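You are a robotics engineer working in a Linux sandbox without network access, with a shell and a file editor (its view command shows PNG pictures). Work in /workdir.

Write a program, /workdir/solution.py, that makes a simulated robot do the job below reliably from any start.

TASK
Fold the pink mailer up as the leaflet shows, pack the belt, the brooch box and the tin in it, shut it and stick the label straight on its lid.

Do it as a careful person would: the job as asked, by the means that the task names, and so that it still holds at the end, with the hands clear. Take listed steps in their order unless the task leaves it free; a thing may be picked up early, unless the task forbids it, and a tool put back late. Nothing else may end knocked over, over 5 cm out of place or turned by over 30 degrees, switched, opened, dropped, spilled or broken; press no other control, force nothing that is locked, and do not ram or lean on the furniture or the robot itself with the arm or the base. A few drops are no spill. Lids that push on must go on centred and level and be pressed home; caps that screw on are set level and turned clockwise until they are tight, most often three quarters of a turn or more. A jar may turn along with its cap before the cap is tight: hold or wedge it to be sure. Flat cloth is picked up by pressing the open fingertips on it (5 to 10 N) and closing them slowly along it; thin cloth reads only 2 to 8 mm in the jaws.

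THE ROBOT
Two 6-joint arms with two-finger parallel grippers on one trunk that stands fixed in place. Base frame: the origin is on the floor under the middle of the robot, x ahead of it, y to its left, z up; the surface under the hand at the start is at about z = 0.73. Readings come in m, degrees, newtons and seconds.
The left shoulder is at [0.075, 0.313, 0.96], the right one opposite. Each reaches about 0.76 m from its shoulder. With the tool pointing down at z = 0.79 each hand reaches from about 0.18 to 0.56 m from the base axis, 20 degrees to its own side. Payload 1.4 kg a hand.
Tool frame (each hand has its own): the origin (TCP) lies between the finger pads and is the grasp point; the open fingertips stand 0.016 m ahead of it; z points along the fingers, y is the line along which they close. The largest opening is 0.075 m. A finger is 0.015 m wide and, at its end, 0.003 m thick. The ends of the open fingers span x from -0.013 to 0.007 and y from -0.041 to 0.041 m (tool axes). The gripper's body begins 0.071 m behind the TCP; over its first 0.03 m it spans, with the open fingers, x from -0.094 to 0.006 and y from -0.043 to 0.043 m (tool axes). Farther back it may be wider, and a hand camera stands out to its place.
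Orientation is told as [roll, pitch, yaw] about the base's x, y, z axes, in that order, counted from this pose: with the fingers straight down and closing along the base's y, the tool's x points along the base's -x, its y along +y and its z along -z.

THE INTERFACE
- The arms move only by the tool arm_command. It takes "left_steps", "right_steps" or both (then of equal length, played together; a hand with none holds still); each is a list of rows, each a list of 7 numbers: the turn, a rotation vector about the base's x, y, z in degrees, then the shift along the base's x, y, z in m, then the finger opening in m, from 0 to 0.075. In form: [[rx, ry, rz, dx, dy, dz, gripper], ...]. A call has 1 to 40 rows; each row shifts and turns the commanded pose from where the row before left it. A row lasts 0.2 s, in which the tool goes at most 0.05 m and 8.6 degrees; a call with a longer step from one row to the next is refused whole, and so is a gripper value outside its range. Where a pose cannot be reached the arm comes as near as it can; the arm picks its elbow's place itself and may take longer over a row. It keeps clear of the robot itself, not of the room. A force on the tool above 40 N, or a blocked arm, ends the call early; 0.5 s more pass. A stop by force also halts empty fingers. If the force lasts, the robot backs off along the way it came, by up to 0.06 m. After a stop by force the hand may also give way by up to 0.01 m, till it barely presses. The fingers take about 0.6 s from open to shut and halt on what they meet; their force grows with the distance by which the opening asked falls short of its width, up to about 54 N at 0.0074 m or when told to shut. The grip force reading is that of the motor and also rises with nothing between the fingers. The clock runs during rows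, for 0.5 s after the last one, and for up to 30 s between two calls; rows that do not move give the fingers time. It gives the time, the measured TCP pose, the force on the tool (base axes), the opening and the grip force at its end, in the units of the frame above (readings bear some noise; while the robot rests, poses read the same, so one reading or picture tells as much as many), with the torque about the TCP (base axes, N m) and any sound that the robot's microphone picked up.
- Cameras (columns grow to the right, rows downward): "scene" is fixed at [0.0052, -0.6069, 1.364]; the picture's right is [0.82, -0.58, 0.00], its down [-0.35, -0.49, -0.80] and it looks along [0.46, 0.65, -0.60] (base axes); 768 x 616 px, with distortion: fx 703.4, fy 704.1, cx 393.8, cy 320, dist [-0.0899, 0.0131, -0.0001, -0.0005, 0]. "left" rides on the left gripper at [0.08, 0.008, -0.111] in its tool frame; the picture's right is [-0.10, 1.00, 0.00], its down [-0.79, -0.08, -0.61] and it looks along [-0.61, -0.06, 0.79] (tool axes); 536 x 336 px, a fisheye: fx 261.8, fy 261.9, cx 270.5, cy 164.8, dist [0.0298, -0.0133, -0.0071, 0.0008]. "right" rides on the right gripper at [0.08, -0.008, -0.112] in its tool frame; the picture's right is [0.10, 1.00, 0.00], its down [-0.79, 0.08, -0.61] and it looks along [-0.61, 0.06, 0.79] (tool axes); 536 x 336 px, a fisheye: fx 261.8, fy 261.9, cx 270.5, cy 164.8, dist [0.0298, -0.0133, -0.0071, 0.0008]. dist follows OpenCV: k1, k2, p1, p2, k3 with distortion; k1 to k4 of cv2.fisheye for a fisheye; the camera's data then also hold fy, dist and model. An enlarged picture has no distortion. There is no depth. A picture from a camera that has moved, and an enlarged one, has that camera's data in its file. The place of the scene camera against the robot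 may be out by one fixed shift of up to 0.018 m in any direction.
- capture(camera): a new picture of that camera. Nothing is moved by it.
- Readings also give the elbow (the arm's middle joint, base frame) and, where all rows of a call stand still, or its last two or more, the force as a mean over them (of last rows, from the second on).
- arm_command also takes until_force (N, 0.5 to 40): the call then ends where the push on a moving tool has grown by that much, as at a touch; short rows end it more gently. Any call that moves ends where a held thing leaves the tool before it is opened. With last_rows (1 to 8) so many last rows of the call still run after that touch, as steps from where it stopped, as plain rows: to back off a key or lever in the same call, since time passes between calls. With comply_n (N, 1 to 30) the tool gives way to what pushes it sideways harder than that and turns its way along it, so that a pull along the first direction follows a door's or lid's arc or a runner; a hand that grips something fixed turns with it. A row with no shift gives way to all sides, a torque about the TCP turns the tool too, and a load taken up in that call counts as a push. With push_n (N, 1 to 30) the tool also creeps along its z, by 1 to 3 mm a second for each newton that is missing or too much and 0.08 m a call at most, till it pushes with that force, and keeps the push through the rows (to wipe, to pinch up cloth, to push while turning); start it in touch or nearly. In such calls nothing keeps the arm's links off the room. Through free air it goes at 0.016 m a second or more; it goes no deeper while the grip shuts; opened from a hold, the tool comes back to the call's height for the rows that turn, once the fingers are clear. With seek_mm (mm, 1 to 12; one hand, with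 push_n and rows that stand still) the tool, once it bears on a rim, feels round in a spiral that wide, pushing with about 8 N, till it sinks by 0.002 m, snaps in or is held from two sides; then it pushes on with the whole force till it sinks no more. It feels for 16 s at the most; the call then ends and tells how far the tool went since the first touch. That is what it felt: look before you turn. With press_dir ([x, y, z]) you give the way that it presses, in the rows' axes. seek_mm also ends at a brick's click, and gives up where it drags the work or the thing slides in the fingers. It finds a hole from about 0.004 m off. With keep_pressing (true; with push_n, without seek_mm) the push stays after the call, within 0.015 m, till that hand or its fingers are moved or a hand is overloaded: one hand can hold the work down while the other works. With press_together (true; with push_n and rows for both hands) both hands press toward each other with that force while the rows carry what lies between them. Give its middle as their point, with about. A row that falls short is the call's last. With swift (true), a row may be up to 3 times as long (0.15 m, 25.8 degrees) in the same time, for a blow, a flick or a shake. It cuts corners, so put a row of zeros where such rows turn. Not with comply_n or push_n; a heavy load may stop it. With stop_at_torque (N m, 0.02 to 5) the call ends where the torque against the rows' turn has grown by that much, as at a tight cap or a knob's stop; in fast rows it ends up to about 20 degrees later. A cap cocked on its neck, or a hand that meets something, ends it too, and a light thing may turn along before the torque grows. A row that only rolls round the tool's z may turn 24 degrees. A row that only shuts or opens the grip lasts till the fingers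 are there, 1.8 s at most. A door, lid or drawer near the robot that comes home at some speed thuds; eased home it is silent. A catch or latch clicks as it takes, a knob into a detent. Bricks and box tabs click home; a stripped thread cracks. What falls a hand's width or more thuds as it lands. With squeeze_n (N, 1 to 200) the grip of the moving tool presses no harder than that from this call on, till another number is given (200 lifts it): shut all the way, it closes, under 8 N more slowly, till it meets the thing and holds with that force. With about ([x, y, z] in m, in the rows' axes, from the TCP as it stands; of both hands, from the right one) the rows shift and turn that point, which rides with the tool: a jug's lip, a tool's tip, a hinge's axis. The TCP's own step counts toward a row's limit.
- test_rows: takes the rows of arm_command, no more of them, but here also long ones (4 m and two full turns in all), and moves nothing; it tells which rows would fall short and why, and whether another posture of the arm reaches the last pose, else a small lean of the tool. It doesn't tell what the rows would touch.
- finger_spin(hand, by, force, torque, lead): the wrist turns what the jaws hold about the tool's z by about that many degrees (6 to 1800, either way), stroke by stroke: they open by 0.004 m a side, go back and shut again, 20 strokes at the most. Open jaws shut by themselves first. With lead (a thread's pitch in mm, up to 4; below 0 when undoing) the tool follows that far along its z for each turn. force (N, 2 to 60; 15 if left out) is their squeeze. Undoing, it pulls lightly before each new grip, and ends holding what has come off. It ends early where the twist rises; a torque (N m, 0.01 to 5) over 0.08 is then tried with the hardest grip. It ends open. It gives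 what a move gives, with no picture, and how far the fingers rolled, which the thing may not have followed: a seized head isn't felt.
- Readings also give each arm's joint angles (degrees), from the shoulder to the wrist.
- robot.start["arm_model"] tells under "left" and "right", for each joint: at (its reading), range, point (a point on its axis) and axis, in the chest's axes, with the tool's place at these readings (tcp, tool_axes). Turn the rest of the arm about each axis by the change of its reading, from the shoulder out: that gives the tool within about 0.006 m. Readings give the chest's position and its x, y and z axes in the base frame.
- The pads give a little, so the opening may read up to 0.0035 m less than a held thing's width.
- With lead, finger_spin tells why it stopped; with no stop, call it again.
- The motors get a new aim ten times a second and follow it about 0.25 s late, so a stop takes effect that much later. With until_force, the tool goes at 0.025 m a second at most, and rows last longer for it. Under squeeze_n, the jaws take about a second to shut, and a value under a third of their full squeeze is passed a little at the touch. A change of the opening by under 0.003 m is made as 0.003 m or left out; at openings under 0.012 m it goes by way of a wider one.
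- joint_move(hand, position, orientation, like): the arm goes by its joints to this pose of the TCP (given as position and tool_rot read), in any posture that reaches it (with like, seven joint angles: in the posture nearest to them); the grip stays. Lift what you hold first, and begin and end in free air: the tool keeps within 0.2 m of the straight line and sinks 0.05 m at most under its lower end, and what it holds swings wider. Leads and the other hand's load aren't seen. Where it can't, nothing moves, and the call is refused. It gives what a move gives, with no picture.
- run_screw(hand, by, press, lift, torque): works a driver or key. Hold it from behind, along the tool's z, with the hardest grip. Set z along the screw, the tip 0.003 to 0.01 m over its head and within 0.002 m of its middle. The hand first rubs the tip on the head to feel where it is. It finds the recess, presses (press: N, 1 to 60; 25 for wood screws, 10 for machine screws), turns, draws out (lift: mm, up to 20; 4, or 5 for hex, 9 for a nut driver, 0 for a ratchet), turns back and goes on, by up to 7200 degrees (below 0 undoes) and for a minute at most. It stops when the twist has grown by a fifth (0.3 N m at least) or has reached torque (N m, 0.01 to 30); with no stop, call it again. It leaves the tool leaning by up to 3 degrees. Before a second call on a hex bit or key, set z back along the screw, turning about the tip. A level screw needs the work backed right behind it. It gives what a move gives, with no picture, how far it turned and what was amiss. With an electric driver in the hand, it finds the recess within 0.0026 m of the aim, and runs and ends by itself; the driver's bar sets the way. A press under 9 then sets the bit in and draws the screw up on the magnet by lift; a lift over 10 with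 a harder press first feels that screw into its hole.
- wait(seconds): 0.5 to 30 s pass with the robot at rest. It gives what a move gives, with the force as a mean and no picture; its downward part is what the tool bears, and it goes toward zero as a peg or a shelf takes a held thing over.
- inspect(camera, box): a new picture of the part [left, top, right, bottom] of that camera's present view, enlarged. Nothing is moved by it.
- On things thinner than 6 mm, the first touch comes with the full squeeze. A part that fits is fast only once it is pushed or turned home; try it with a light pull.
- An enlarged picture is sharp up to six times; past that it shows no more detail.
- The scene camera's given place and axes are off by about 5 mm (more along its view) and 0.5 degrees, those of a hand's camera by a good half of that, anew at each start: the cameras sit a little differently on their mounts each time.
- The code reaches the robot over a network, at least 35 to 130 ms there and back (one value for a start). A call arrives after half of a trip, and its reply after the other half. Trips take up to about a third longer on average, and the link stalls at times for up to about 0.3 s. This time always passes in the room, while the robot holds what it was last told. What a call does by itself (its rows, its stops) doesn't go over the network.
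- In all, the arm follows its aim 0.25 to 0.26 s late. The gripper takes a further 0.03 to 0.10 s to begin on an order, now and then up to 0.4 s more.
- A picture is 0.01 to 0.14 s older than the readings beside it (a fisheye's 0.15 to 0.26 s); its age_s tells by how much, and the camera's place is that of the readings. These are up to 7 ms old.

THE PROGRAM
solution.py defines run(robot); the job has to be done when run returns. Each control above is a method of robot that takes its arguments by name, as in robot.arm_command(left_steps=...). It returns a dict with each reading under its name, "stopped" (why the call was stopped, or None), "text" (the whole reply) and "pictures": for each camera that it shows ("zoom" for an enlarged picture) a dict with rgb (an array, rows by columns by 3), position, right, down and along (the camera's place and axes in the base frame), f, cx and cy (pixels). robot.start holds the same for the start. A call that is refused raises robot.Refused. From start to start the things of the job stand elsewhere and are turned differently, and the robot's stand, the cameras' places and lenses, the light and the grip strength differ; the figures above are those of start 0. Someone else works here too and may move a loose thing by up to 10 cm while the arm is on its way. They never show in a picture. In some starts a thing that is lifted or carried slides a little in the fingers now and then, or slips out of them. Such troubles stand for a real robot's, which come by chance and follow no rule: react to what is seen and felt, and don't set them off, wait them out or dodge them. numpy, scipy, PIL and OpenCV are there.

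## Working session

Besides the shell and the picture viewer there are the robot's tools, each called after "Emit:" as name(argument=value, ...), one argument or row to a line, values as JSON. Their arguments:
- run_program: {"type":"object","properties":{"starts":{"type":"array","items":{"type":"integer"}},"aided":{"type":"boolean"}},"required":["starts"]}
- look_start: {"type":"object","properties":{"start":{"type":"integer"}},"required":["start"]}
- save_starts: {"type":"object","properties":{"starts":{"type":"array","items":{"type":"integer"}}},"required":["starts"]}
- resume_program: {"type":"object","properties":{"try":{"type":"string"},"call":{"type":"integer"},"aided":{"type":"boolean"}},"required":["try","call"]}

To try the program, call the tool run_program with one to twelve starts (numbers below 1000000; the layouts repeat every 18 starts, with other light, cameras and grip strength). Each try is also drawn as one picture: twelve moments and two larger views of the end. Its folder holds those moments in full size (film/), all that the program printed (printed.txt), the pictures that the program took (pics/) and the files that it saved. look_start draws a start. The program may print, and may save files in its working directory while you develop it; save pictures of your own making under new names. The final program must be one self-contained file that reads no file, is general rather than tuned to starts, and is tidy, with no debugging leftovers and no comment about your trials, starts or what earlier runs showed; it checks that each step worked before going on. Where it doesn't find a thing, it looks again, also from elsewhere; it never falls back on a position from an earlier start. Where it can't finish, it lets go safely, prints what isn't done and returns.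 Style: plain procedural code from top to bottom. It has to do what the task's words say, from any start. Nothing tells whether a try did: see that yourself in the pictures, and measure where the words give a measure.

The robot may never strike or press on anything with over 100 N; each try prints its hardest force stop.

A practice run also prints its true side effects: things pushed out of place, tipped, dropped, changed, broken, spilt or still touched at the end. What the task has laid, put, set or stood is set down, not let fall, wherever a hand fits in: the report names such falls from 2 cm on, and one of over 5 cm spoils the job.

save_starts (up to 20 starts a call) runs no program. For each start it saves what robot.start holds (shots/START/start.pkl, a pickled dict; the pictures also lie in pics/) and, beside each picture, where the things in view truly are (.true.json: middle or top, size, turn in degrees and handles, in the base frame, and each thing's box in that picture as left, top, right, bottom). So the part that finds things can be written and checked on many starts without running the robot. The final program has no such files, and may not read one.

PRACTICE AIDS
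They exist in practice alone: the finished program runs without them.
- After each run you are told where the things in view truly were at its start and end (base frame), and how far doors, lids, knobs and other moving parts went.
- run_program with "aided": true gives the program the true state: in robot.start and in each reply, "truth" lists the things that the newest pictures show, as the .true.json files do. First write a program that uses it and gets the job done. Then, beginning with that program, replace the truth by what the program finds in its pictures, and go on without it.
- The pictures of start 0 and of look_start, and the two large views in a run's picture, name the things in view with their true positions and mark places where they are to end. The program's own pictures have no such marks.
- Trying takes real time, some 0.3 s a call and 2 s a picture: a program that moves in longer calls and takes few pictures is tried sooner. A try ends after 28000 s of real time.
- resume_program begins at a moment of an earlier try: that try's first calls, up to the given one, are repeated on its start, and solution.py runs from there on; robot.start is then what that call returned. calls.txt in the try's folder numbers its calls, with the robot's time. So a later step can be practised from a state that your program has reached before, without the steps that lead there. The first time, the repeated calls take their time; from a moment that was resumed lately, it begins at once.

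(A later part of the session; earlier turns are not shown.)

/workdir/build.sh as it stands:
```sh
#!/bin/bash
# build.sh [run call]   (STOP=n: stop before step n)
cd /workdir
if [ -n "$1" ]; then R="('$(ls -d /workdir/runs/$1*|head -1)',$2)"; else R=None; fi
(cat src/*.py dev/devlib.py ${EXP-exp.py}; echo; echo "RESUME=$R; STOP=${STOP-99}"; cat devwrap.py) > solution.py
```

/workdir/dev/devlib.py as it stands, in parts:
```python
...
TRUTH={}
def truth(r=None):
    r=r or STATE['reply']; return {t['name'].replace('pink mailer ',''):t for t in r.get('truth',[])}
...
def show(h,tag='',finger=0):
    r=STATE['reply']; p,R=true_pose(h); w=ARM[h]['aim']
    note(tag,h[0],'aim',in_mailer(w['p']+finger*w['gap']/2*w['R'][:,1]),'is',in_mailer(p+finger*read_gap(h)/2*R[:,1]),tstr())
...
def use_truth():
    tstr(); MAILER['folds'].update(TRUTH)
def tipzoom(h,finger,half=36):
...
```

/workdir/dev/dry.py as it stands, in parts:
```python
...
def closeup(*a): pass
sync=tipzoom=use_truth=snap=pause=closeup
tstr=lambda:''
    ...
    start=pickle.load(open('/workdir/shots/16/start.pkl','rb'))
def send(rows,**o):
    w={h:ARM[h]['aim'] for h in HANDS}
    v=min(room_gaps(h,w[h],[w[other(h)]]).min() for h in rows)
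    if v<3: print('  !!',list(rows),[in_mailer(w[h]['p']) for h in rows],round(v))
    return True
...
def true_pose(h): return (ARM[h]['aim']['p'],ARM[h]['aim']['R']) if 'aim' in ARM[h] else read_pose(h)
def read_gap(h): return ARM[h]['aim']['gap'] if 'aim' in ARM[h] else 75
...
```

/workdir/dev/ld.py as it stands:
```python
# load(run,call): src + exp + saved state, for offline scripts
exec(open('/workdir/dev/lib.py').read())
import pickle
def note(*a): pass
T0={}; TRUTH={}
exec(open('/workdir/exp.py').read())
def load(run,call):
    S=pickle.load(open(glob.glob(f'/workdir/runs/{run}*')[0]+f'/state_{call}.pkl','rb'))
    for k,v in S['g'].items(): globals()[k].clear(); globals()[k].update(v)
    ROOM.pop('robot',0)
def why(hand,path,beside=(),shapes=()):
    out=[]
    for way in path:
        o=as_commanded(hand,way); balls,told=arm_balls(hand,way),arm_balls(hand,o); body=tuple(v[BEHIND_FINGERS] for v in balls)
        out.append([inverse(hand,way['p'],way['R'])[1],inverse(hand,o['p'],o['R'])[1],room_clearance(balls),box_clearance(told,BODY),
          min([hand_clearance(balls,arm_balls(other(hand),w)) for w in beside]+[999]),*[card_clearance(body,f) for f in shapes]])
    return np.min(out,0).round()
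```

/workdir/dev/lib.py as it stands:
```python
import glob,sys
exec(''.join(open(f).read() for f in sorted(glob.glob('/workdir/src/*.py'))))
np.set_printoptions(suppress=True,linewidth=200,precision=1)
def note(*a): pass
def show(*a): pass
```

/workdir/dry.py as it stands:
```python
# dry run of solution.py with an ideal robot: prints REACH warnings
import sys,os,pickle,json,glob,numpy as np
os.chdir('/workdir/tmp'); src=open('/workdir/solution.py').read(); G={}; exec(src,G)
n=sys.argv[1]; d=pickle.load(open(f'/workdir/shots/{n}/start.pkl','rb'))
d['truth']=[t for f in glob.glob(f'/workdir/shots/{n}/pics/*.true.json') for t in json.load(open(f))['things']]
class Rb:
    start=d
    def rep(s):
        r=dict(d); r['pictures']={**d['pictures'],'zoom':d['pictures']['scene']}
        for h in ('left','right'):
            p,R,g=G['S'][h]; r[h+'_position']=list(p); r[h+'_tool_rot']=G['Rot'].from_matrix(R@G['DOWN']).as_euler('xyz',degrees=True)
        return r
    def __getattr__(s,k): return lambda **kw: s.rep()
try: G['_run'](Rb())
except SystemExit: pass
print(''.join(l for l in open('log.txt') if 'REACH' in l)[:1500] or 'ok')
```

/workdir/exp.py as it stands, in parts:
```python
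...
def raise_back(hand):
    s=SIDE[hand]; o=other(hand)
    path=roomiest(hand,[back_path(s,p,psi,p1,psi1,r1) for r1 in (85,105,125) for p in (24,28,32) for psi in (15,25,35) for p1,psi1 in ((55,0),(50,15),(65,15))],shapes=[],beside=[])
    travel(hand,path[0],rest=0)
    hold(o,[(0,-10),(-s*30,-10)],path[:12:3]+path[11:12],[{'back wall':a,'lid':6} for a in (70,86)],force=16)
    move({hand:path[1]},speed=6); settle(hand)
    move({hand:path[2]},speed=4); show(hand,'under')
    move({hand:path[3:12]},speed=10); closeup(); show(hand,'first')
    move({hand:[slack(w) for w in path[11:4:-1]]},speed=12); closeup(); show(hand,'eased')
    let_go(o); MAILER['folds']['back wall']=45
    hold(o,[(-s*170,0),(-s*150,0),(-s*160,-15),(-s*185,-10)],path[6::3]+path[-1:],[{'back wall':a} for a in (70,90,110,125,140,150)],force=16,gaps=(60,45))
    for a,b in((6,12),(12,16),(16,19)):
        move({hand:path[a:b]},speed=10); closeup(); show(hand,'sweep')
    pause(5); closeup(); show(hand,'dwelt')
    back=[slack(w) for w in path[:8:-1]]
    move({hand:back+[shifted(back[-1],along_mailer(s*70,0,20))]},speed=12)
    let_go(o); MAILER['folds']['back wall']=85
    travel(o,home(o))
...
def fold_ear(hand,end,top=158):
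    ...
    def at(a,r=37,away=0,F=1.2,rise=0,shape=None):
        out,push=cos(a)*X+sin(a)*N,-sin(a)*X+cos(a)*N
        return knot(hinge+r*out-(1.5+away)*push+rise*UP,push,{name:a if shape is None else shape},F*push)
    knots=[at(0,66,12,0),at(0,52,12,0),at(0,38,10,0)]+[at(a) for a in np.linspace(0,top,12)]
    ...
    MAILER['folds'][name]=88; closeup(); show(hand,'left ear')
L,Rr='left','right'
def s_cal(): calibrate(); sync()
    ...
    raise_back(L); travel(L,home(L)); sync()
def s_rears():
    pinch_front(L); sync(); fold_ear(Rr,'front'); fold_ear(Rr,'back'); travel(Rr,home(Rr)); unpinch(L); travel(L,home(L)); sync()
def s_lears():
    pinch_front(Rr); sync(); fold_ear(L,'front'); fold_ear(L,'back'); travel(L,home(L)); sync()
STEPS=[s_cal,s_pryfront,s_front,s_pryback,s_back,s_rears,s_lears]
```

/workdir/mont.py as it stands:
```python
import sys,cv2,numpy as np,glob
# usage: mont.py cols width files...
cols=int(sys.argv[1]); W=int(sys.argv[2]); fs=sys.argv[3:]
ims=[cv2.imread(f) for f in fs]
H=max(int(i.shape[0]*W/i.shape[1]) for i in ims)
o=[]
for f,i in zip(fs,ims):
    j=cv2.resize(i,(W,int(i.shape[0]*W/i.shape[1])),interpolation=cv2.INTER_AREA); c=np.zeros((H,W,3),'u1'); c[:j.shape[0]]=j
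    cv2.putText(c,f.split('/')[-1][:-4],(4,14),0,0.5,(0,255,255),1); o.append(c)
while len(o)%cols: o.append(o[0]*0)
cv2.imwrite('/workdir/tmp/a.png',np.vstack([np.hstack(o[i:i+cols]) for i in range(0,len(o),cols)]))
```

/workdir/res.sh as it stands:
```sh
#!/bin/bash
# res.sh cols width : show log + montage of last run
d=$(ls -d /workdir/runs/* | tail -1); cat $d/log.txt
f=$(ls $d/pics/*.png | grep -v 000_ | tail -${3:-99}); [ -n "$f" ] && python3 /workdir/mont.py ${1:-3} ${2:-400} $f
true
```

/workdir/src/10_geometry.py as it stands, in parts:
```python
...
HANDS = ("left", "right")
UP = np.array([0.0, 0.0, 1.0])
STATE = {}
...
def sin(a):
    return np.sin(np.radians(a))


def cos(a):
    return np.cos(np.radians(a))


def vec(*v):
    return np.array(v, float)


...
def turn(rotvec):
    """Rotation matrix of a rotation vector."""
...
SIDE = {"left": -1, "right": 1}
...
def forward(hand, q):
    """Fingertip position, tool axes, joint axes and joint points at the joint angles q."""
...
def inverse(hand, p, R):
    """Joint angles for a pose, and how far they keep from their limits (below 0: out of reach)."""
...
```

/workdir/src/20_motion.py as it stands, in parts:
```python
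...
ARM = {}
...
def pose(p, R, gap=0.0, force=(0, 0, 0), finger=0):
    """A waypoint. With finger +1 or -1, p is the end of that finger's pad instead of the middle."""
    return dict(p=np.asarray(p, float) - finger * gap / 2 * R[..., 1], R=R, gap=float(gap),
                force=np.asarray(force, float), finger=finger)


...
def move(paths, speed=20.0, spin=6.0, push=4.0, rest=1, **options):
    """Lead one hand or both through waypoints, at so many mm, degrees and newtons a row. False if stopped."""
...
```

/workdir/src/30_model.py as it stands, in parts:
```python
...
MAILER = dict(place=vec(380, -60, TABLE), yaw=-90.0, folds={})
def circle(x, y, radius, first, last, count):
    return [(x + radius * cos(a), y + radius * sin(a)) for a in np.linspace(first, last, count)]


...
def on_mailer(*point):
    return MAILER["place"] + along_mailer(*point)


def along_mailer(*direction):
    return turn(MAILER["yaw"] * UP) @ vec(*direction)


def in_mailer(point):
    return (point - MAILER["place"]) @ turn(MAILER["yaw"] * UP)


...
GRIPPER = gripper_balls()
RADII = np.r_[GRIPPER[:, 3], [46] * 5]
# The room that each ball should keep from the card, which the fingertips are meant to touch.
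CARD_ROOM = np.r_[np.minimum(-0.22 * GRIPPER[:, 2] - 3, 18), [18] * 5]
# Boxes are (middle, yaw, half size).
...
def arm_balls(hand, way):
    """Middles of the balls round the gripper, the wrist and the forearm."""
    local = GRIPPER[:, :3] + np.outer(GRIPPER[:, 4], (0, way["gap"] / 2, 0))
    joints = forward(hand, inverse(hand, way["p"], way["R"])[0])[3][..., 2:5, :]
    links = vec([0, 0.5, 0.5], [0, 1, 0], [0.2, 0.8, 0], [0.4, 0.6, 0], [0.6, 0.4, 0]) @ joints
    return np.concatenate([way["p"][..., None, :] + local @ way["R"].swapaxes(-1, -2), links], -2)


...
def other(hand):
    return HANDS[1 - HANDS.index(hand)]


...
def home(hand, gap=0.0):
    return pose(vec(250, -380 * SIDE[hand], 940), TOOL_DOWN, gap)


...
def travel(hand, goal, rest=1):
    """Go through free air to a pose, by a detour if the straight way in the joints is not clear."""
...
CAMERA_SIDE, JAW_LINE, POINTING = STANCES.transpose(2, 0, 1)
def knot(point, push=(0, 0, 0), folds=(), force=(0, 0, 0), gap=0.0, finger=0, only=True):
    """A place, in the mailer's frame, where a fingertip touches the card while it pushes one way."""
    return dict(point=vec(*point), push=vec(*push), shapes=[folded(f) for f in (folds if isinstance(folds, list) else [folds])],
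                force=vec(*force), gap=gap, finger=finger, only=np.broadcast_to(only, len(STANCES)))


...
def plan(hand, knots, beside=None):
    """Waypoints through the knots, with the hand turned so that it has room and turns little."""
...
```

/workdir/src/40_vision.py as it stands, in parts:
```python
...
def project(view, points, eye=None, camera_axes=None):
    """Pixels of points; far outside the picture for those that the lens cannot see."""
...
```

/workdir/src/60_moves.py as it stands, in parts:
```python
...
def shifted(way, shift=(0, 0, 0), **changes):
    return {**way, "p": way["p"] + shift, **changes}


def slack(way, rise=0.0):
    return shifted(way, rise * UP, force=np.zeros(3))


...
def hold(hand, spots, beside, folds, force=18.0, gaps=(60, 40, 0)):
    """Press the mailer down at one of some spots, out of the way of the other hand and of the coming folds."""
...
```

View /workdir/tmp/a.png

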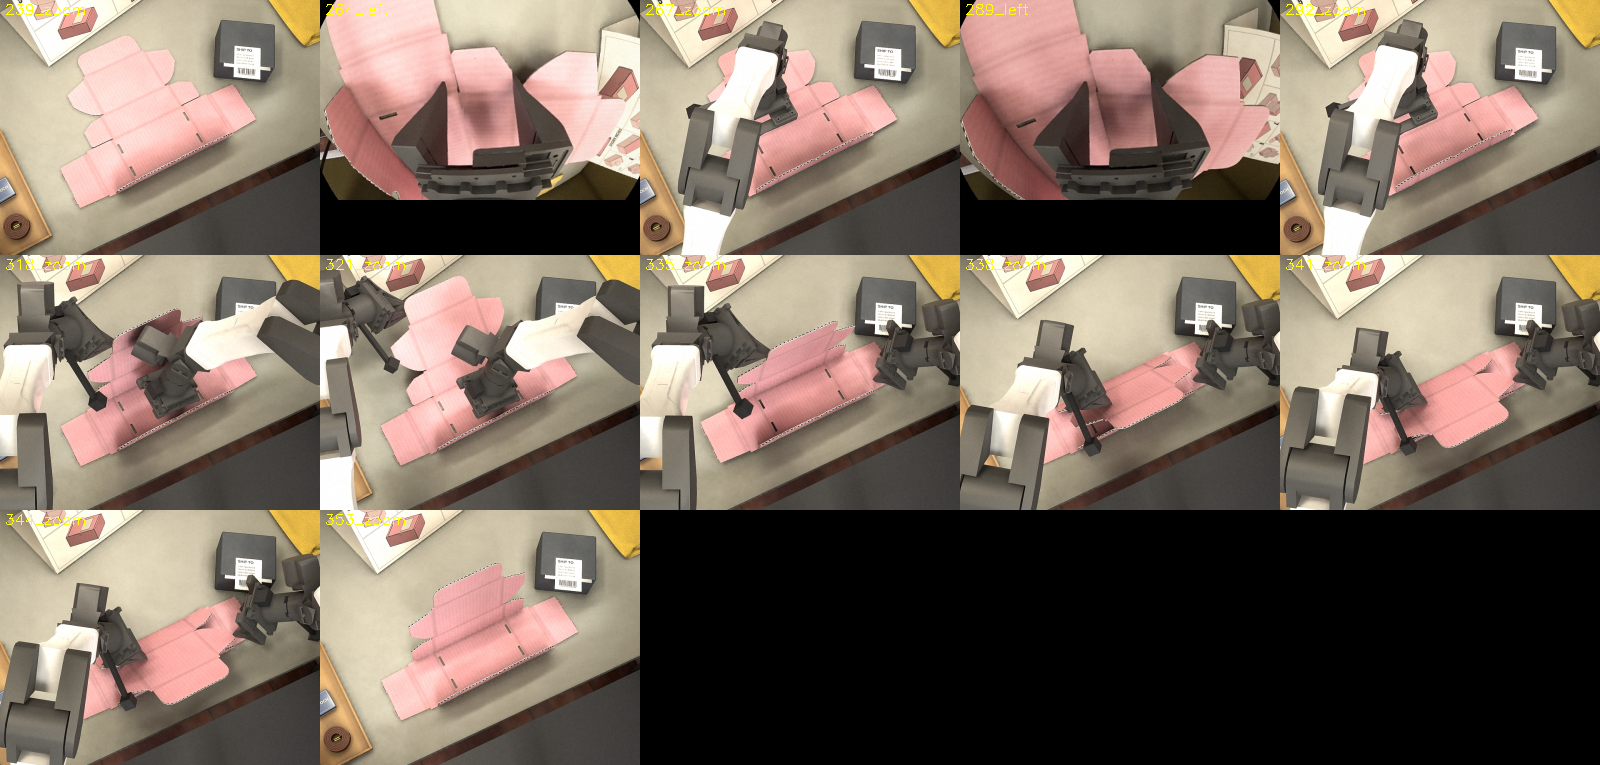

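```bash
cd /workdir && cat dev/rep.py; python3 - <<'E'
import pickle,glob
f=open(glob.glob('/workdir/runs/037*')[0]+'/replies.pkl','rb')
while 1:
    try: n,k,kw,r=pickle.load(f)
    except EOFError: break
    if n in(277,278): print(n,k,r['text'][:900])
E
python3 mont.py 2 700 runs/037*/pics/318_zoom.png runs/037*/pics/335_zoom.png
```

```text
# python3 dev/rep.py RUN first last : readings of calls
import sys,pickle,glob,numpy as np
np.set_printoptions(suppress=True,precision=1,linewidth=200)
d=glob.glob('/workdir/runs/'+sys.argv[1]+'*')[0]; f=open(d+'/replies.pkl','rb'); a,b=int(sys.argv[2]),int(sys.argv[3])
while True:
    try: n,k,kw,r=pickle.load(f)
    except EOFError: break
    if a<=n<=b and k in('arm_command','wait'):
        for h in('left','right'):
            if h+'_steps' in kw or k=='wait': print(n,h[0],len(kw.get(h+'_steps',[])),'t',r['time'],1000*np.array(r[h+'_position']),'F',np.array(r[h+'_wrist_force']),'T',np.array(r[h+'_wrist_torque']).round(2).tolist(),'gap',round(1000*r[h+'_finger_gap'],1),r[h+'_grasp_force'],r['stopped'] or '',[l for l in r['text'].splitlines() if 'ound' in l or 'lick' in l] or '')
277 test_rows every row is in reach
278 arm_command time: 330.8
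left_position: [0.4371, 0.0086, 0.9141]
left_tool_rot: [-48.8, -8.5, 9.2]
left_wrist_force: [6.1, 2.3, -3.7]
left_wrist_torque: [-0.07, 0.05, 0.01]
left_finger_gap: 0.0
left_grasp_force: 41.2
left_joint angles: [23.1, 28.0, 0.0, 100.3, 15.0, 54.2, 40.6]
left_elbow: [0.1919, 0.2441, 1.1929]
right_position: [0.3416, -0.1006, 0.7482]
right_tool_rot: [0.4, -10.8, 93.8]
right_wrist_force: [0.4, 0.5, 19.9]
right_wrist_torque: [-0.04, 0.21, 0.11]
right_finger_gap: 0.0403
right_grasp_force: 0.1
right_joint angles: [36.8, 35.0, 0.0, 115.2, 24.2, 80.7, -56.5]
right_elbow: [0.1971, -0.1971, 1.1757]
left joints allow a turn about the tool's z of: [160.0, -70.0]
the right forearm leant on something, up to 8 N
chest position: [-0.0003, 0.0, 0.9601]
chest axes: [[1.0, 0.0, 0.0002], [0.0, 1.0, -0.0001], [-0.0002, 0.0001, 1.0]]
```

View /workdir/tmp/a.png

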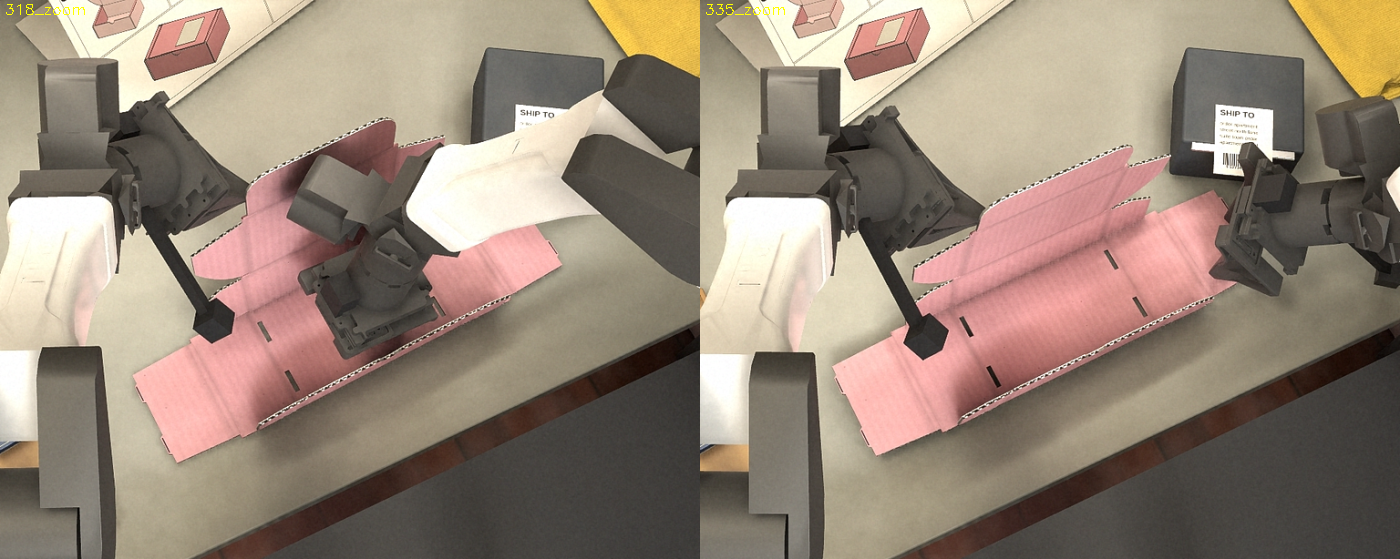

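```bash
cd /workdir && cat > tmp/t.py <<'E'
exec(open('/workdir/dev/ld.py').read())
import json
load('037',256)
f=open(glob.glob('/workdir/runs/037*')[0]+'/replies.pkl','rb')
ims=[]
while 1:
    try: n,k,kw,r=pickle.load(f)
    except EOFError: break
    if k=='inspect' and n in(279,301):
        v=dict(r['pictures']['zoom']); v.update(eye=1000*np.array(v['position']),axes=np.array([v['right'],v['down'],v['along']]).T)
        im=cv2.resize(v['rgb'][...,::-1],None,fx=1,fy=1).copy(); STATE['reply']=last
        for h in HANDS:
            p,R=true_pose(h); w=pose(p,R,read_gap(h)); b=arm_balls(h,w); q=inverse(h,p,R)[0]; ax,pts=forward(h,q)[2:]
            kk=ax[4]*SIDE[h]; print(h,'centre',in_mailer(pts[4]),'k',kk@turn(MAILER['yaw']*UP))
            off=vec(0,0,0)
            for c,rad in list(zip(b,RADII))[-21:]+[(pts[4]+t*kk,3) for t in(-80,-40,0,40,80)]:
                u=project(v,c+off); d=(c-v['eye'])@v['axes'][:,2]; cv2.circle(im,tuple(int(x) for x in u),int(rad*v['f']/d),(0,255,0) if rad>3 else (0,0,255),1 if rad>3 else -1)
        ims.append(im)
    if k=='arm_command': last=r
cv2.imwrite('tmp/a.png',np.hstack(ims))
E
python3 tmp/t.py
```

```text
left centre [-195.9   90.4  297.9] k [-0.3 -0.7 -0.6]
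right centre [ 22.2 -13.3 189.2] k [ 0.6 -0.8 -0.1]
left centre [-147.9   31.1  198.7] k [-0.5 -0.7 -0.4]
right centre [253.5 -82.1 164. ] k [-0.1 -0.8 -0.5]
```

View /workdir/tmp/a.png

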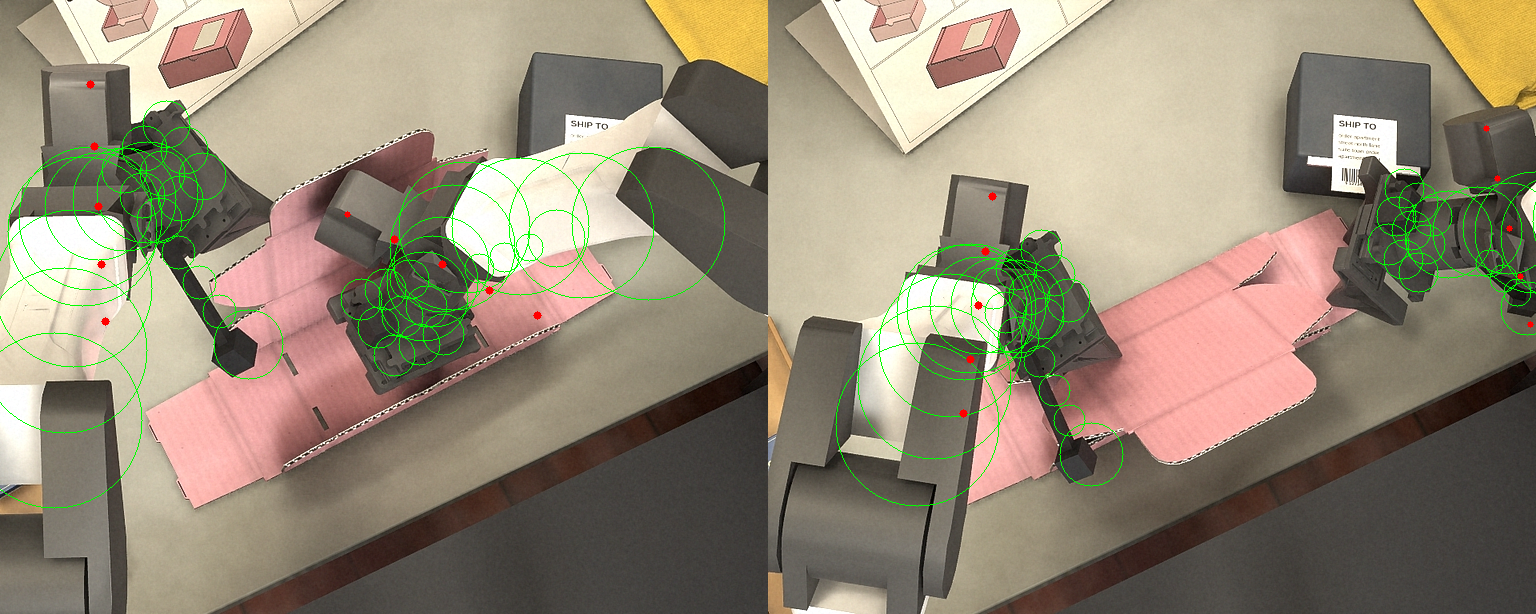

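```bash
cd /workdir && python3 - <<'E'
s=open('src/30_model.py').read()
s=s.replace('''    joints = forward(hand, inverse(hand, way["p"], way["R"])[0])[3][..., 2:5, :]
    links = vec([0, 0.5, 0.5], [0, 1, 0], [0.2, 0.8, 0], [0.4, 0.6, 0], [0.6, 0.4, 0]) @ joints
    return np.concatenate([way["p"][..., None, :] + local @ way["R"].swapaxes(-1, -2), links], -2)''','''    _, _, joint_axes, joints = forward(hand, inverse(hand, way["p"], way["R"])[0])
    motor = joints[..., 4:5, :] - 64 * SIDE[hand] * joint_axes[..., 4:5, :]
    links = vec([0, 0.5, 0.5], [0, 1, 0], [0.2, 0.8, 0], [0.4, 0.6, 0], [0.6, 0.4, 0]) @ joints[..., 2:5, :]
    return np.concatenate([way["p"][..., None, :] + local @ way["R"].swapaxes(-1, -2), motor, links], -2)''')
s=s.replace("RADII = np.r_[GRIPPER[:, 3], [46] * 5]","RADII = np.r_[GRIPPER[:, 3], 38, [46] * 5]").replace("18), [18] * 5]","18), [18] * 6]")
open('src/30_model.py','w').write(s)
s=open('dev/devlib.py').read()
s=s.replace("    tstr(); MAILER['folds'].update(TRUTH)","    MAILER['folds'].update({k.replace(' flap',''):t['now'] for k,t in truth().items() if 'now' in t})")
open('dev/devlib.py','w').write(s)
s=open('exp.py').read()
s=s.replace("def s_rears():\n","def s_rears():\n    MAILER['folds'].update({'back wall':80,'lid':0,'left back ear':0})\n")
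s=s.replace("MAILER['folds']['back wall']=85","MAILER['folds'].update({'back wall':81,'lid':0})")
open('exp.py','w').write(s)
E
python3 dev/dry.py 037 312; ./build.sh 037 312
```

```text
-- s_rears
  room left 0.0
    worst p[-38. -54.  81.] tilt38 head-0 cam-180 gap45 ik53 room94 +hands94 cardshort-24@[ 4. -2. -3.]
  plan right 33
    0 p[151. -71.  26.] tilt34 head165 cam-177 gap0 ik25 room49 +hands49 cardshort-13@[-79. -14. -70.]
    14 p[ 53. -35.  26.] tilt34 head-165 cam177 gap0 ik22 room34 +hands34 cardshort3@[ -4. -10. -55.]
  plan right 229
    0 p[151.  73.  22.] tilt56 head105 cam-14 gap0 ik19 room17 +hands17 cardshort3@[-21.   3. -19.]
    14 p[52. 41. 28.] tilt45 head150 cam9 gap0 ik31 room24 +hands24 cardshort-4@[-7. -2. -3.]
  (11 s)
-- s_lears
  room right 0.0
    worst p[ 38. -54.  81.] tilt38 head180 cam-0 gap45 ik37 room95 +hands95 cardshort-30@[ 4.  2. -3.]
  plan left 16
    0 p[-151.  -73.   26.] tilt45 head15 cam-53 gap0 ik20 room21 +hands21 cardshort-13@[-79.  14. -70.]
    14 p[-53. -34.  26.] tilt45 head-0 cam-55 gap0 ik33 room86 +hands79 cardshort-0@[-79.  14. -70.]
  plan left 21
    0 p[-151.   75.   22.] tilt66 head30 cam-60 gap0 ik25 room107 +hands107 cardshort-4@[  -9.   27. -102.]
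    14 p[-52.  40.  28.] tilt66 head30 cam-60 gap0 ik17 room76 +hands76 cardshort1@[-55. -14. -70.]
  (9 s)
```

Emit:
resume_program(
  try="037_start13",
  call=312,
  aided=true,
)

```text
start 13: the program ran to its end; ended at 527 s after 92 calls; force stops 0; side effects: order box front is still touched; picture: runs/038_start13/film.png
truly, at the start (base frame, m): pink mailer middle [0.347, -0.066, 0.731], turned -88.0 degrees; belt middle [0.309, 0.276, 0.744], turned -87.0 degrees; pink mailer inside top [0.351, -0.066, 0.733], turned -88.0 degrees; brooch box middle [0.389, 0.281, 0.744], turned -83.0 degrees; tin middle [0.469, 0.285, 0.744], turned -87.0 degrees; label middle [0.414, -0.302, 0.805], turned -121.0 degrees; pink mailer front wall middle [0.263, -0.068, 0.731], turned to 0.0 degrees (shut 90.0, open 0.0); pink mailer back wall middle [0.432, -0.064, 0.731], turned to -0.0 degrees (shut 90.0, open 0.0); pink mailer right outer wall middle [0.35, -0.185, 0.731], turned to -0.0 degrees (shut 90.0, open 0.0); pink mailer right front ear middle [0.267, -0.177, 0.731], turned to -0.0 degrees (shut 90.0, open 0.0); pink mailer left outer wall middle [0.344, 0.053, 0.731], turned to -0.0 degrees (shut 90.0, open 0.0); pink mailer left front ear middle [0.261, 0.041, 0.731], turned to -0.0 degrees (shut 90.0, open 0.0); pink mailer right wall top middle [0.351, -0.219, 0.731], turned to 0.0 degrees (shut 90.0, open 0.0); pink mailer right back ear middle [0.433, -0.172, 0.731], turned to 0.0 degrees (shut 90.0, open 0.0); pink mailer left back ear middle [0.427, 0.045, 0.731], turned to 0.0 degrees (shut 90.0, open 0.0); pink mailer left wall top middle [0.343, 0.087, 0.731], turned to 0.0 degrees (shut 90.0, open 0.0)
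truly, at the end (base frame, m): pink mailer middle [0.35, -0.067, 0.732], turned -89.0 degrees; belt middle [0.309, 0.276, 0.744], turned -87.0 degrees; pink mailer inside top [0.354, -0.067, 0.733], turned -89.0 degrees; brooch box middle [0.389, 0.281, 0.744], turned -83.0 degrees; tin middle [0.469, 0.285, 0.744], turned -87.0 degrees; label middle [0.414, -0.302, 0.805], turned -121.0 degrees; pink mailer right front ear middle [0.322, -0.151, 0.761], turned to 93.0 degrees (shut 90.0, open 0.0); pink mailer front wall middle [0.296, -0.068, 0.762], turned to 90.2 degrees (shut 90.0, open 0.0); pink mailer right outer wall middle [0.353, -0.186, 0.732], turned to 0.2 degrees (shut 90.0, open 0.0); pink mailer right wall top middle [0.353, -0.22, 0.732], turned to -0.4 degrees (shut 90.0, open 0.0); pink mailer back wall middle [0.418, -0.065, 0.759], turned to 61.8 degrees (shut 90.0, open 0.0); pink mailer left front ear middle [0.317, 0.015, 0.761], turned to 95.4 degrees (shut 90.0, open 0.0); pink mailer right back ear middle [0.42, -0.174, 0.757], turned to 0.2 degrees (shut 90.0, open 0.0); pink mailer right inner wall middle [0.354, -0.253, 0.732], turned to 0.3 degrees (shut 90.0, open 0.0); pink mailer left back ear middle [0.394, 0.019, 0.768], turned to 90.8 degrees (shut 90.0, open 0.0); pink mailer lid middle [0.457, -0.064, 0.832], turned to 0.4 degrees (shut 90.0, open 0.0)
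truly, parts that move: pink mailer front wall turns from 90 (shut) to 0 (open) degrees: 0 at the start, 0 to 90.4 on the way, 90.2 at the end; pink mailer back wall turns from 90 (shut) to 0 (open) degrees: -0 at the start, -0 to 139.7 on the way, 61.8 at the end; pink mailer right outer wall turns from 90 (shut) to 0 (open) degrees: -0 at the start, -0 to 2.5 on the way, 0.2 at the end; pink mailer right front ear turns from 90 (shut) to 0 (open) degrees: -0 at the start, -1 to 162.2 on the way, 93 at the end; pink mailer left outer wall turns from 90 (shut) to 0 (open) degrees: -0 at the start, -0 to 1.1 on the way, 0.1 at the end; pink mailer left front ear turns from 90 (shut) to 0 (open) degrees: -0 at the start, -1 to 165.5 on the way, 95.4 at the end; pink mailer right wall top turns from 90 (shut) to 0 (open) degrees: 0 at the start, -0.4 to 0.4 on the way, -0.4 at the end; pink mailer right back ear turns from 90 (shut) to 0 (open) degrees: 0 at the start, -1.3 to 0.2 on the way, 0.2 at the end
```

```bash
cd /workdir && ./res.sh 5 320
```

```text
312 ===== 5 s_rears
312 room left 0.0
320 settle left 2 [ 0.1  0.1 -0.1]
323 pinched 2.3 l aim [-38. -54.  36.] is [-38.  -54.5  36.3] M[349 -70 732] -89 t1 bw=78 fw=89 lbe=-1 lfe=-1 llw=-1 l=1 rfe=-1
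324 sync M[349 -70 732] -89 t1 bw=78 fw=89 lbe=-1 lfe=-1 llw=-1 l=1 rfe=-1
324 plan right 29.0
331 ear r aim [102.1 -21.2  26.2] is [101.7 -22.7  24. ] M[356 -65 732] -87 t0 bw=76 fw=88 lfe=-1 rbe=-1 rfe=58
335 ear r aim [ 52.7 -35.7  25.9] is [ 54.1 -37.5  23. ] M[353 -66 732] -88 t0 bw=76 fw=89 lfe=-1 rbe=-1 rfe=161
338 left ear r aim [135.1 -26.6  41.1] is [134.8 -25.8  43. ] M[352 -66 732] -88 t0 bw=76 fw=89 lfe=-1 rbe=-1 rfe=93
338 plan right 243.8
345 ear r aim [102.1  26.5  32.1] is [97.8 24.7 33.6] M[351 -65 732] -88 t0 bw=76 fw=89 lfe=-1 rfe=93
349 ear r aim [52.5 41.1 28.9] is [51.1 47.8 31.3] M[351 -65 732] -88 t0 bw=76 fw=89 lfe=-1 l=1 rfe=93
352 left ear r aim [134.7  31.7  45.9] is [134.8  30.1  45.1] M[351 -65 732] -88 t0 fw=89 lfe=-1 rfe=93
359 sync M[351 -65 731] -88 t0 fw=82 rfe=93
359 ===== 6 s_lears
359 room right 0.0
369 settle right 3 [-0.1  0.1 -0.4]
372 pinched 2.3 r aim [ 38. -54.  36.] is [ 38.6 -55.3  36. ] M[351 -66 732] -89 t0 bw=74 fw=90 lfe=-1 rfe=93
373 sync M[351 -66 732] -89 t0 bw=74 fw=90 lfe=-1 rfe=93
373 plan left 7.1
380 ear l aim [-101.   -20.3   25.5] is [-100.1  -23.5   23.8] M[356 -67 732] -89 t0 bw=74 fw=89 lbe=-1 lfe=64 rfe=93
384 ear l aim [-53.2 -33.9  25.5] is [-52.1 -36.9  23.3] M[354 -67 732] -89 t0 bw=74 fw=89 lbe=-1 lfe=165 rfe=93
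387 left ear l aim [-133.4  -25.    40.5] is [-132.2  -25.2   39.9] M[354 -67 732] -89 t0 bw=74 fw=89 lbe=-1 lfe=95 rfe=93
387 plan left 26.9
394 ear l aim [-102.1   28.6   33.8] is [-100.1   29.5   35.5] M[349 -67 731] -88 t0 bw=80 fw=90 lbe=69 lfe=95 rfe=93
398 ear l aim [-52.3  43.4  29.5] is [-49.9  45.4  29.2] M[350 -67 732] -89 t0 bw=62 fw=90 lbe=157 lfe=95 rfe=93
401 left ear l aim [-135.3   33.9   47.2] is [-134.2   32.2   47. ] M[350 -67 732] -89 t0 fw=90 lbe=91 lfe=95 rfe=93
404 sync M[350 -67 732] -89 t0 bw=62 fw=90 lbe=91 lfe=95 rfe=93
404 ===== 7 
```

View /workdir/tmp/a.png

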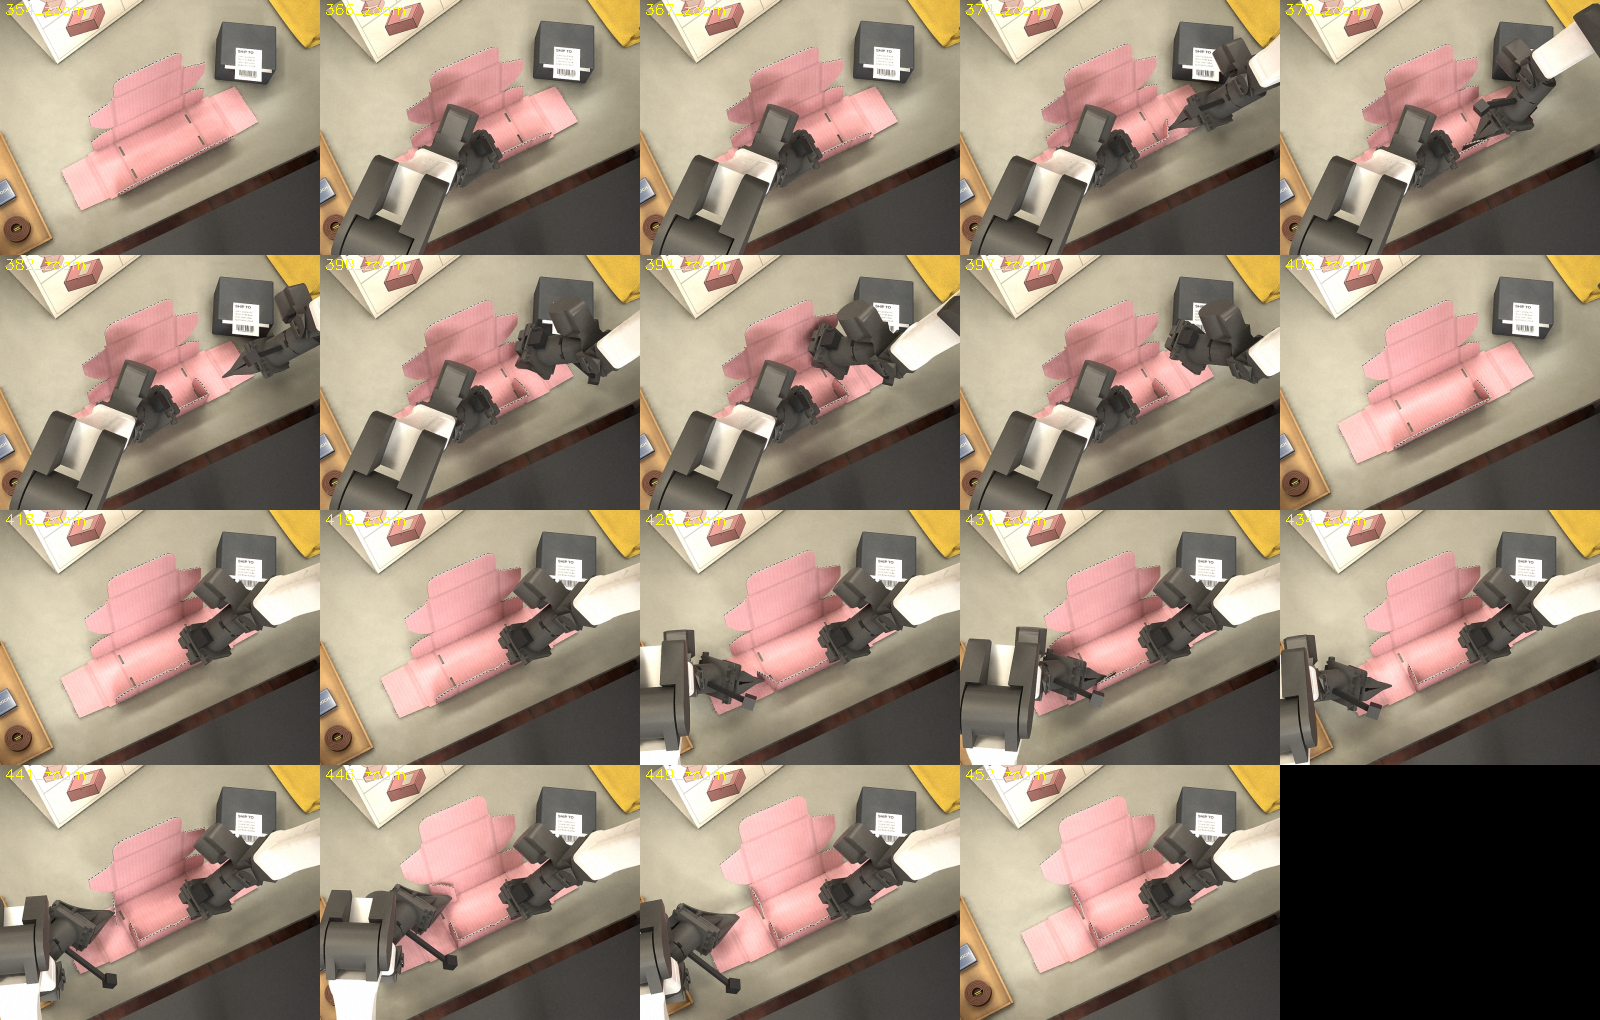

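```bash
cd /workdir
python3 - <<'E'
s=open('exp.py').read()
s=s.replace("{name:a if shape is None else shape},F*push)","{name:a if shape is None else shape},F*push,only=POINTING@push>-0.5)")
s=s.replace("L,Rr='left','right'",'''def rocked(way,s,angle):
    T=turn(angle*along_mailer(0,-s,0)); c=on_mailer(-s*88,0,0)
    return {**way,'p':c+T@(way['p']-c),'R':T@way['R']}
def roll_side(hand):
    s=SIDE[hand]; o=other(hand); X=vec(s,0,0)
    def d(a): return cos(a)*X+sin(a)*UP
    def shape(a,u=0): return {hand+' outer wall':a,hand+' wall top':u/2,hand+' inner wall':u/2}
    jaw=-JAW_LINE[:,0]
    def lift(a,r,sh=None,F=0.8):
        return knot(88*X+1.5*UP+r*d(a)-1.5*d(a+90),d(a+90),shape(sh or a),F*d(a+90),0,s,only=(np.abs(JAW_LINE[:,1])<0.45)&(POINTING@d(a+90)>-0.8)&(jaw>0))
    def roll(u,F=2):
        p=88*X+63*UP+7*d(90+u/2)+38*d(90+u)-1.5*d(180+u)
        gap=(91-s*p[0])*np.interp(u,(30,75),(0,1))
        return knot(p,d(180+u),shape(90,u),F*d(180+u),gap,s,only=jaw>(0.8 if u<45 else 0.95 if u<75 else 0.995))
    knots=[lift(7,150,19,0),lift(7,135,19,0),lift(7,116,19,0)]+[lift(a,np.interp(a,(20,90),(116,107))) for a in range(18,91,12)]+[roll(u) for u in range(15,181,15)]
    path=plan(hand,knots); grip=ARM[o]['aim']
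    travel(hand,path[0],rest=0)
    move({o:rocked(grip,s,8)},spin=2); closeup(); show(o,'rocked')
    move({hand:path[1:3]},speed=8,rest=0)
    move({o:grip,hand:path[3]},spin=2); closeup(); show(hand,'under',s)
    for a,b in((4,7),(7,10),(10,13),(13,16),(16,18),(18,20),(20,22)):
        move({hand:path[a:b]},speed=6); closeup(); show(hand,f'roll {read_gap(hand):.1f} {[l for l in STATE["reply"]["text"].splitlines() if "ound" in l or "lick" in l]}',s)
    w=slack(path[-1]); move({hand:shifted(w,shut=0)},rest=4,squeeze_n=25); closeup(); show(hand,f'squeezed {read_gap(hand):.1f} {[l for l in STATE["reply"]["text"].splitlines() if "ound" in l or "lick" in l]}',s)
    w=pose(w['p'],w['R'],30); move({hand:[w,w]},squeeze_n=200); closeup(); show(hand,'opened')
    move({hand:shifted(w,70*UP)},speed=10)
L,Rr='left','right\'''')
s=s.replace("STEPS=[s_cal,s_pryfront,s_front,s_pryback,s_back,s_rears,s_lears]",'''def s_lroll():
    roll_side(L); sync(); travel(L,home(L)); sync(); closeup(130)
STEPS=[s_cal,s_pryfront,s_front,s_pryback,s_back,s_rears,s_lears,s_lroll]''')
open('exp.py','w').write(s)
s=open('dev/dry.py').read()
s=s.replace("def send(rows,**o):\n","def send(rows,**o):\n    STATE['reply'].setdefault('text','')\n")
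open('dev/dry.py','w').write(s)
E
V=1 python3 dev/dry.py 038 404; ./build.sh 038 404
```

```text
-- s_lroll
  plan left 202
    0 p[-237.    0.   17.] tilt34 head-0 cam-90 gap0 ik52 room89 +hands89 cardshort-20@[ 4.  2. -3.]
    1 p[-222.   -0.   15.] tilt34 head-0 cam-90 gap0 ik52 room89 +hands89 cardshort-17@[  1.  -5. -30.]
    2 p[-203.   -0.   13.] tilt34 head-0 cam-90 gap0 ik52 room89 +hands89 cardshort1@[  1.  -5. -30.]
    3 p[-199.   -0.   35.] tilt34 head-0 cam-90 gap0 ik52 room93 +hands93 cardshort1@[ -5.   2. -10.]
    4 p[-189.   -0.   56.] tilt34 head-0 cam-90 gap0 ik52 room100 +hands100 cardshort2@[  4.   2. -10.]
    5 p[-174.    0.   75.] tilt34 head-0 cam-90 gap0 ik52 room109 +hands109 cardshort1@[  4.  -2. -10.]
    6 p[-156.    0.   90.] tilt34 head-0 cam-90 gap0 ik53 room117 +hands117 cardshort3@[ -5.  -2. -10.]
    7 p[-135.   -0.  101.] tilt34 head-0 cam-90 gap0 ik54 room123 +hands123 cardshort2@[ -9.  -3. -19.]
    8 p[-113.   -0.  107.] tilt34 head-0 cam-90 gap0 ik54 room127 +hands118 cardshort-1@[ -9.  -3. -19.]
    9 p[-91.   0. 108.] tilt23 head0 cam-90 gap0 ik49 room137 +hands96 cardshort-1@[-21.  -3. -19.]
    10 p[-80.   0. 107.] tilt12 head-0 cam-90 gap0 ik38 room142 +hands80 cardshort-2@[ 4. -2. -3.]
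    11 p[-69.  -0. 104.] tilt12 head-0 cam-90 gap0 ik38 room139 +hands70 cardshort-3@[ 4. -2. -3.]
    12 p[-65.   0.  97.] tilt12 head-0 cam-90 gap10 ik39 room134 +hands61 cardshort-3@[ 4. -2. -3.]
    13 p[-66.   0.  88.] tilt12 head45 cam-89 gap26 ik46 room106 +hands46 cardshort-3@[ 4. -2. -3.]
    14 p[-70.   0.  81.] tilt12 head90 cam-90 gap44 ik42 room93 +hands28 cardshort-4@[ 4. -2. -3.]
    15 p[-68.   0.  70.] tilt12 head90 cam-90 gap46 ik43 room86 +hands25 cardshort-4@[ 4. -2. -3.]
    16 p[-68.  -0.  60.] tilt12 head90 cam-90 gap46 ik45 room80 +hands26 cardshort-4@[ 4.  2. -3.]
    17 p[-69.   0.  50.] tilt12 head90 cam-90 gap43 ik46 room75 +hands30 cardshort-2@[-13.   2. -10.]
    18 p[-71.  -0.  41.] tilt12 head90 cam-90 gap37 ik48 room71 +hands30 cardshort1@[ -9.   3. -19.]
    19 p[-74.   0.  34.] tilt12 head90 cam-90 gap30 ik50 room69 +hands34 cardshort4@[  1.   5. -30.]
    20 p[-79.   0.  28.] tilt12 head90 cam-90 gap21 ik51 room67 +hands38 cardshort4@[ -2.   8. -42.]
    21 p[-84.   0.  25.] tilt12 head90 cam-90 gap12 ik52 room67 +hands43 cardshort6@[ -2.   8. -42.]
```

Emit:
resume_program(
  try="038_start13",
  call=404,
  aided=true,
)

```text
start 13: the program ran to its end; ended at 567 s after 44 calls; force stops 0; side effects: order box front is still touched; picture: runs/039_start13/film.png
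truly, at the start (base frame, m): pink mailer middle [0.347, -0.066, 0.731], turned -88.0 degrees; belt middle [0.309, 0.276, 0.744], turned -87.0 degrees; pink mailer inside top [0.351, -0.066, 0.733], turned -88.0 degrees; brooch box middle [0.389, 0.281, 0.744], turned -83.0 degrees; tin middle [0.469, 0.285, 0.744], turned -87.0 degrees; label middle [0.414, -0.302, 0.805], turned -121.0 degrees; pink mailer front wall middle [0.263, -0.068, 0.731], turned to 0.0 degrees (shut 90.0, open 0.0); pink mailer back wall middle [0.432, -0.064, 0.731], turned to -0.0 degrees (shut 90.0, open 0.0); pink mailer right outer wall middle [0.35, -0.185, 0.731], turned to -0.0 degrees (shut 90.0, open 0.0); pink mailer right front ear middle [0.267, -0.177, 0.731], turned to -0.0 degrees (shut 90.0, open 0.0); pink mailer left outer wall middle [0.344, 0.053, 0.731], turned to -0.0 degrees (shut 90.0, open 0.0); pink mailer left front ear middle [0.261, 0.041, 0.731], turned to -0.0 degrees (shut 90.0, open 0.0); pink mailer right wall top middle [0.351, -0.219, 0.731], turned to 0.0 degrees (shut 90.0, open 0.0); pink mailer right back ear middle [0.433, -0.172, 0.731], turned to 0.0 degrees (shut 90.0, open 0.0); pink mailer left back ear middle [0.427, 0.045, 0.731], turned to 0.0 degrees (shut 90.0, open 0.0); pink mailer left wall top middle [0.343, 0.087, 0.731], turned to 0.0 degrees (shut 90.0, open 0.0)
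truly, at the end (base frame, m): pink mailer middle [0.356, -0.065, 0.732], turned -89.0 degrees; belt middle [0.309, 0.276, 0.744], turned -87.0 degrees; pink mailer inside top [0.36, -0.065, 0.734], turned -89.0 degrees; brooch box middle [0.389, 0.281, 0.744], turned -83.0 degrees; tin middle [0.469, 0.285, 0.744], turned -87.0 degrees; label middle [0.414, -0.302, 0.805], turned -121.0 degrees; pink mailer right front ear middle [0.328, -0.149, 0.762], turned to 93.0 degrees (shut 90.0, open 0.0); pink mailer front wall middle [0.302, -0.066, 0.763], turned to 89.7 degrees (shut 90.0, open 0.0); pink mailer right outer wall middle [0.359, -0.184, 0.734], turned to 0.7 degrees (shut 90.0, open 0.0); pink mailer right wall top middle [0.359, -0.218, 0.735], turned to 1.2 degrees (shut 90.0, open 0.0); pink mailer back wall middle [0.424, -0.063, 0.76], turned to 62.9 degrees (shut 90.0, open 0.0); pink mailer left front ear middle [0.324, 0.017, 0.761], turned to 95.4 degrees (shut 90.0, open 0.0); pink mailer right back ear middle [0.426, -0.172, 0.759], turned to 0.3 degrees (shut 90.0, open 0.0); pink mailer right inner wall middle [0.36, -0.251, 0.736], turned to 0.3 degrees (shut 90.0, open 0.0); pink mailer left outer wall middle [0.354, 0.043, 0.755], turned to 51.3 degrees (shut 90.0, open 0.0); pink mailer left back ear middle [0.401, 0.022, 0.768], turned to 87.9 degrees (shut 90.0, open 0.0)
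truly, parts that move: pink mailer front wall turns from 90 (shut) to 0 (open) degrees: 0 at the start, 0 to 90.4 on the way, 89.7 at the end; pink mailer back wall turns from 90 (shut) to 0 (open) degrees: -0 at the start, -0 to 80.3 on the way, 62.9 at the end; pink mailer right outer wall turns from 90 (shut) to 0 (open) degrees: -0 at the start, -0 to 2.6 on the way, 0.7 at the end; pink mailer right front ear turns from 90 (shut) to 0 (open) degrees: -0 at the start, -0.9 to 162.2 on the way, 93 at the end; pink mailer left outer wall turns from 90 (shut) to 0 (open) degrees: -0 at the start, -0.4 to 90.9 on the way, 51.3 at the end; pink mailer left front ear turns from 90 (shut) to 0 (open) degrees: -0 at the start, -0.9 to 165.5 on the way, 95.4 at the end; pink mailer right wall top turns from 90 (shut) to 0 (open) degrees: 0 at the start, -0.4 to 3.4 on the way, 1.2 at the end; pink mailer right back ear turns from 90 (shut) to 0 (open) degrees: 0 at the start, -1.3 to 0.3 on the way, 0.3 at the end
```

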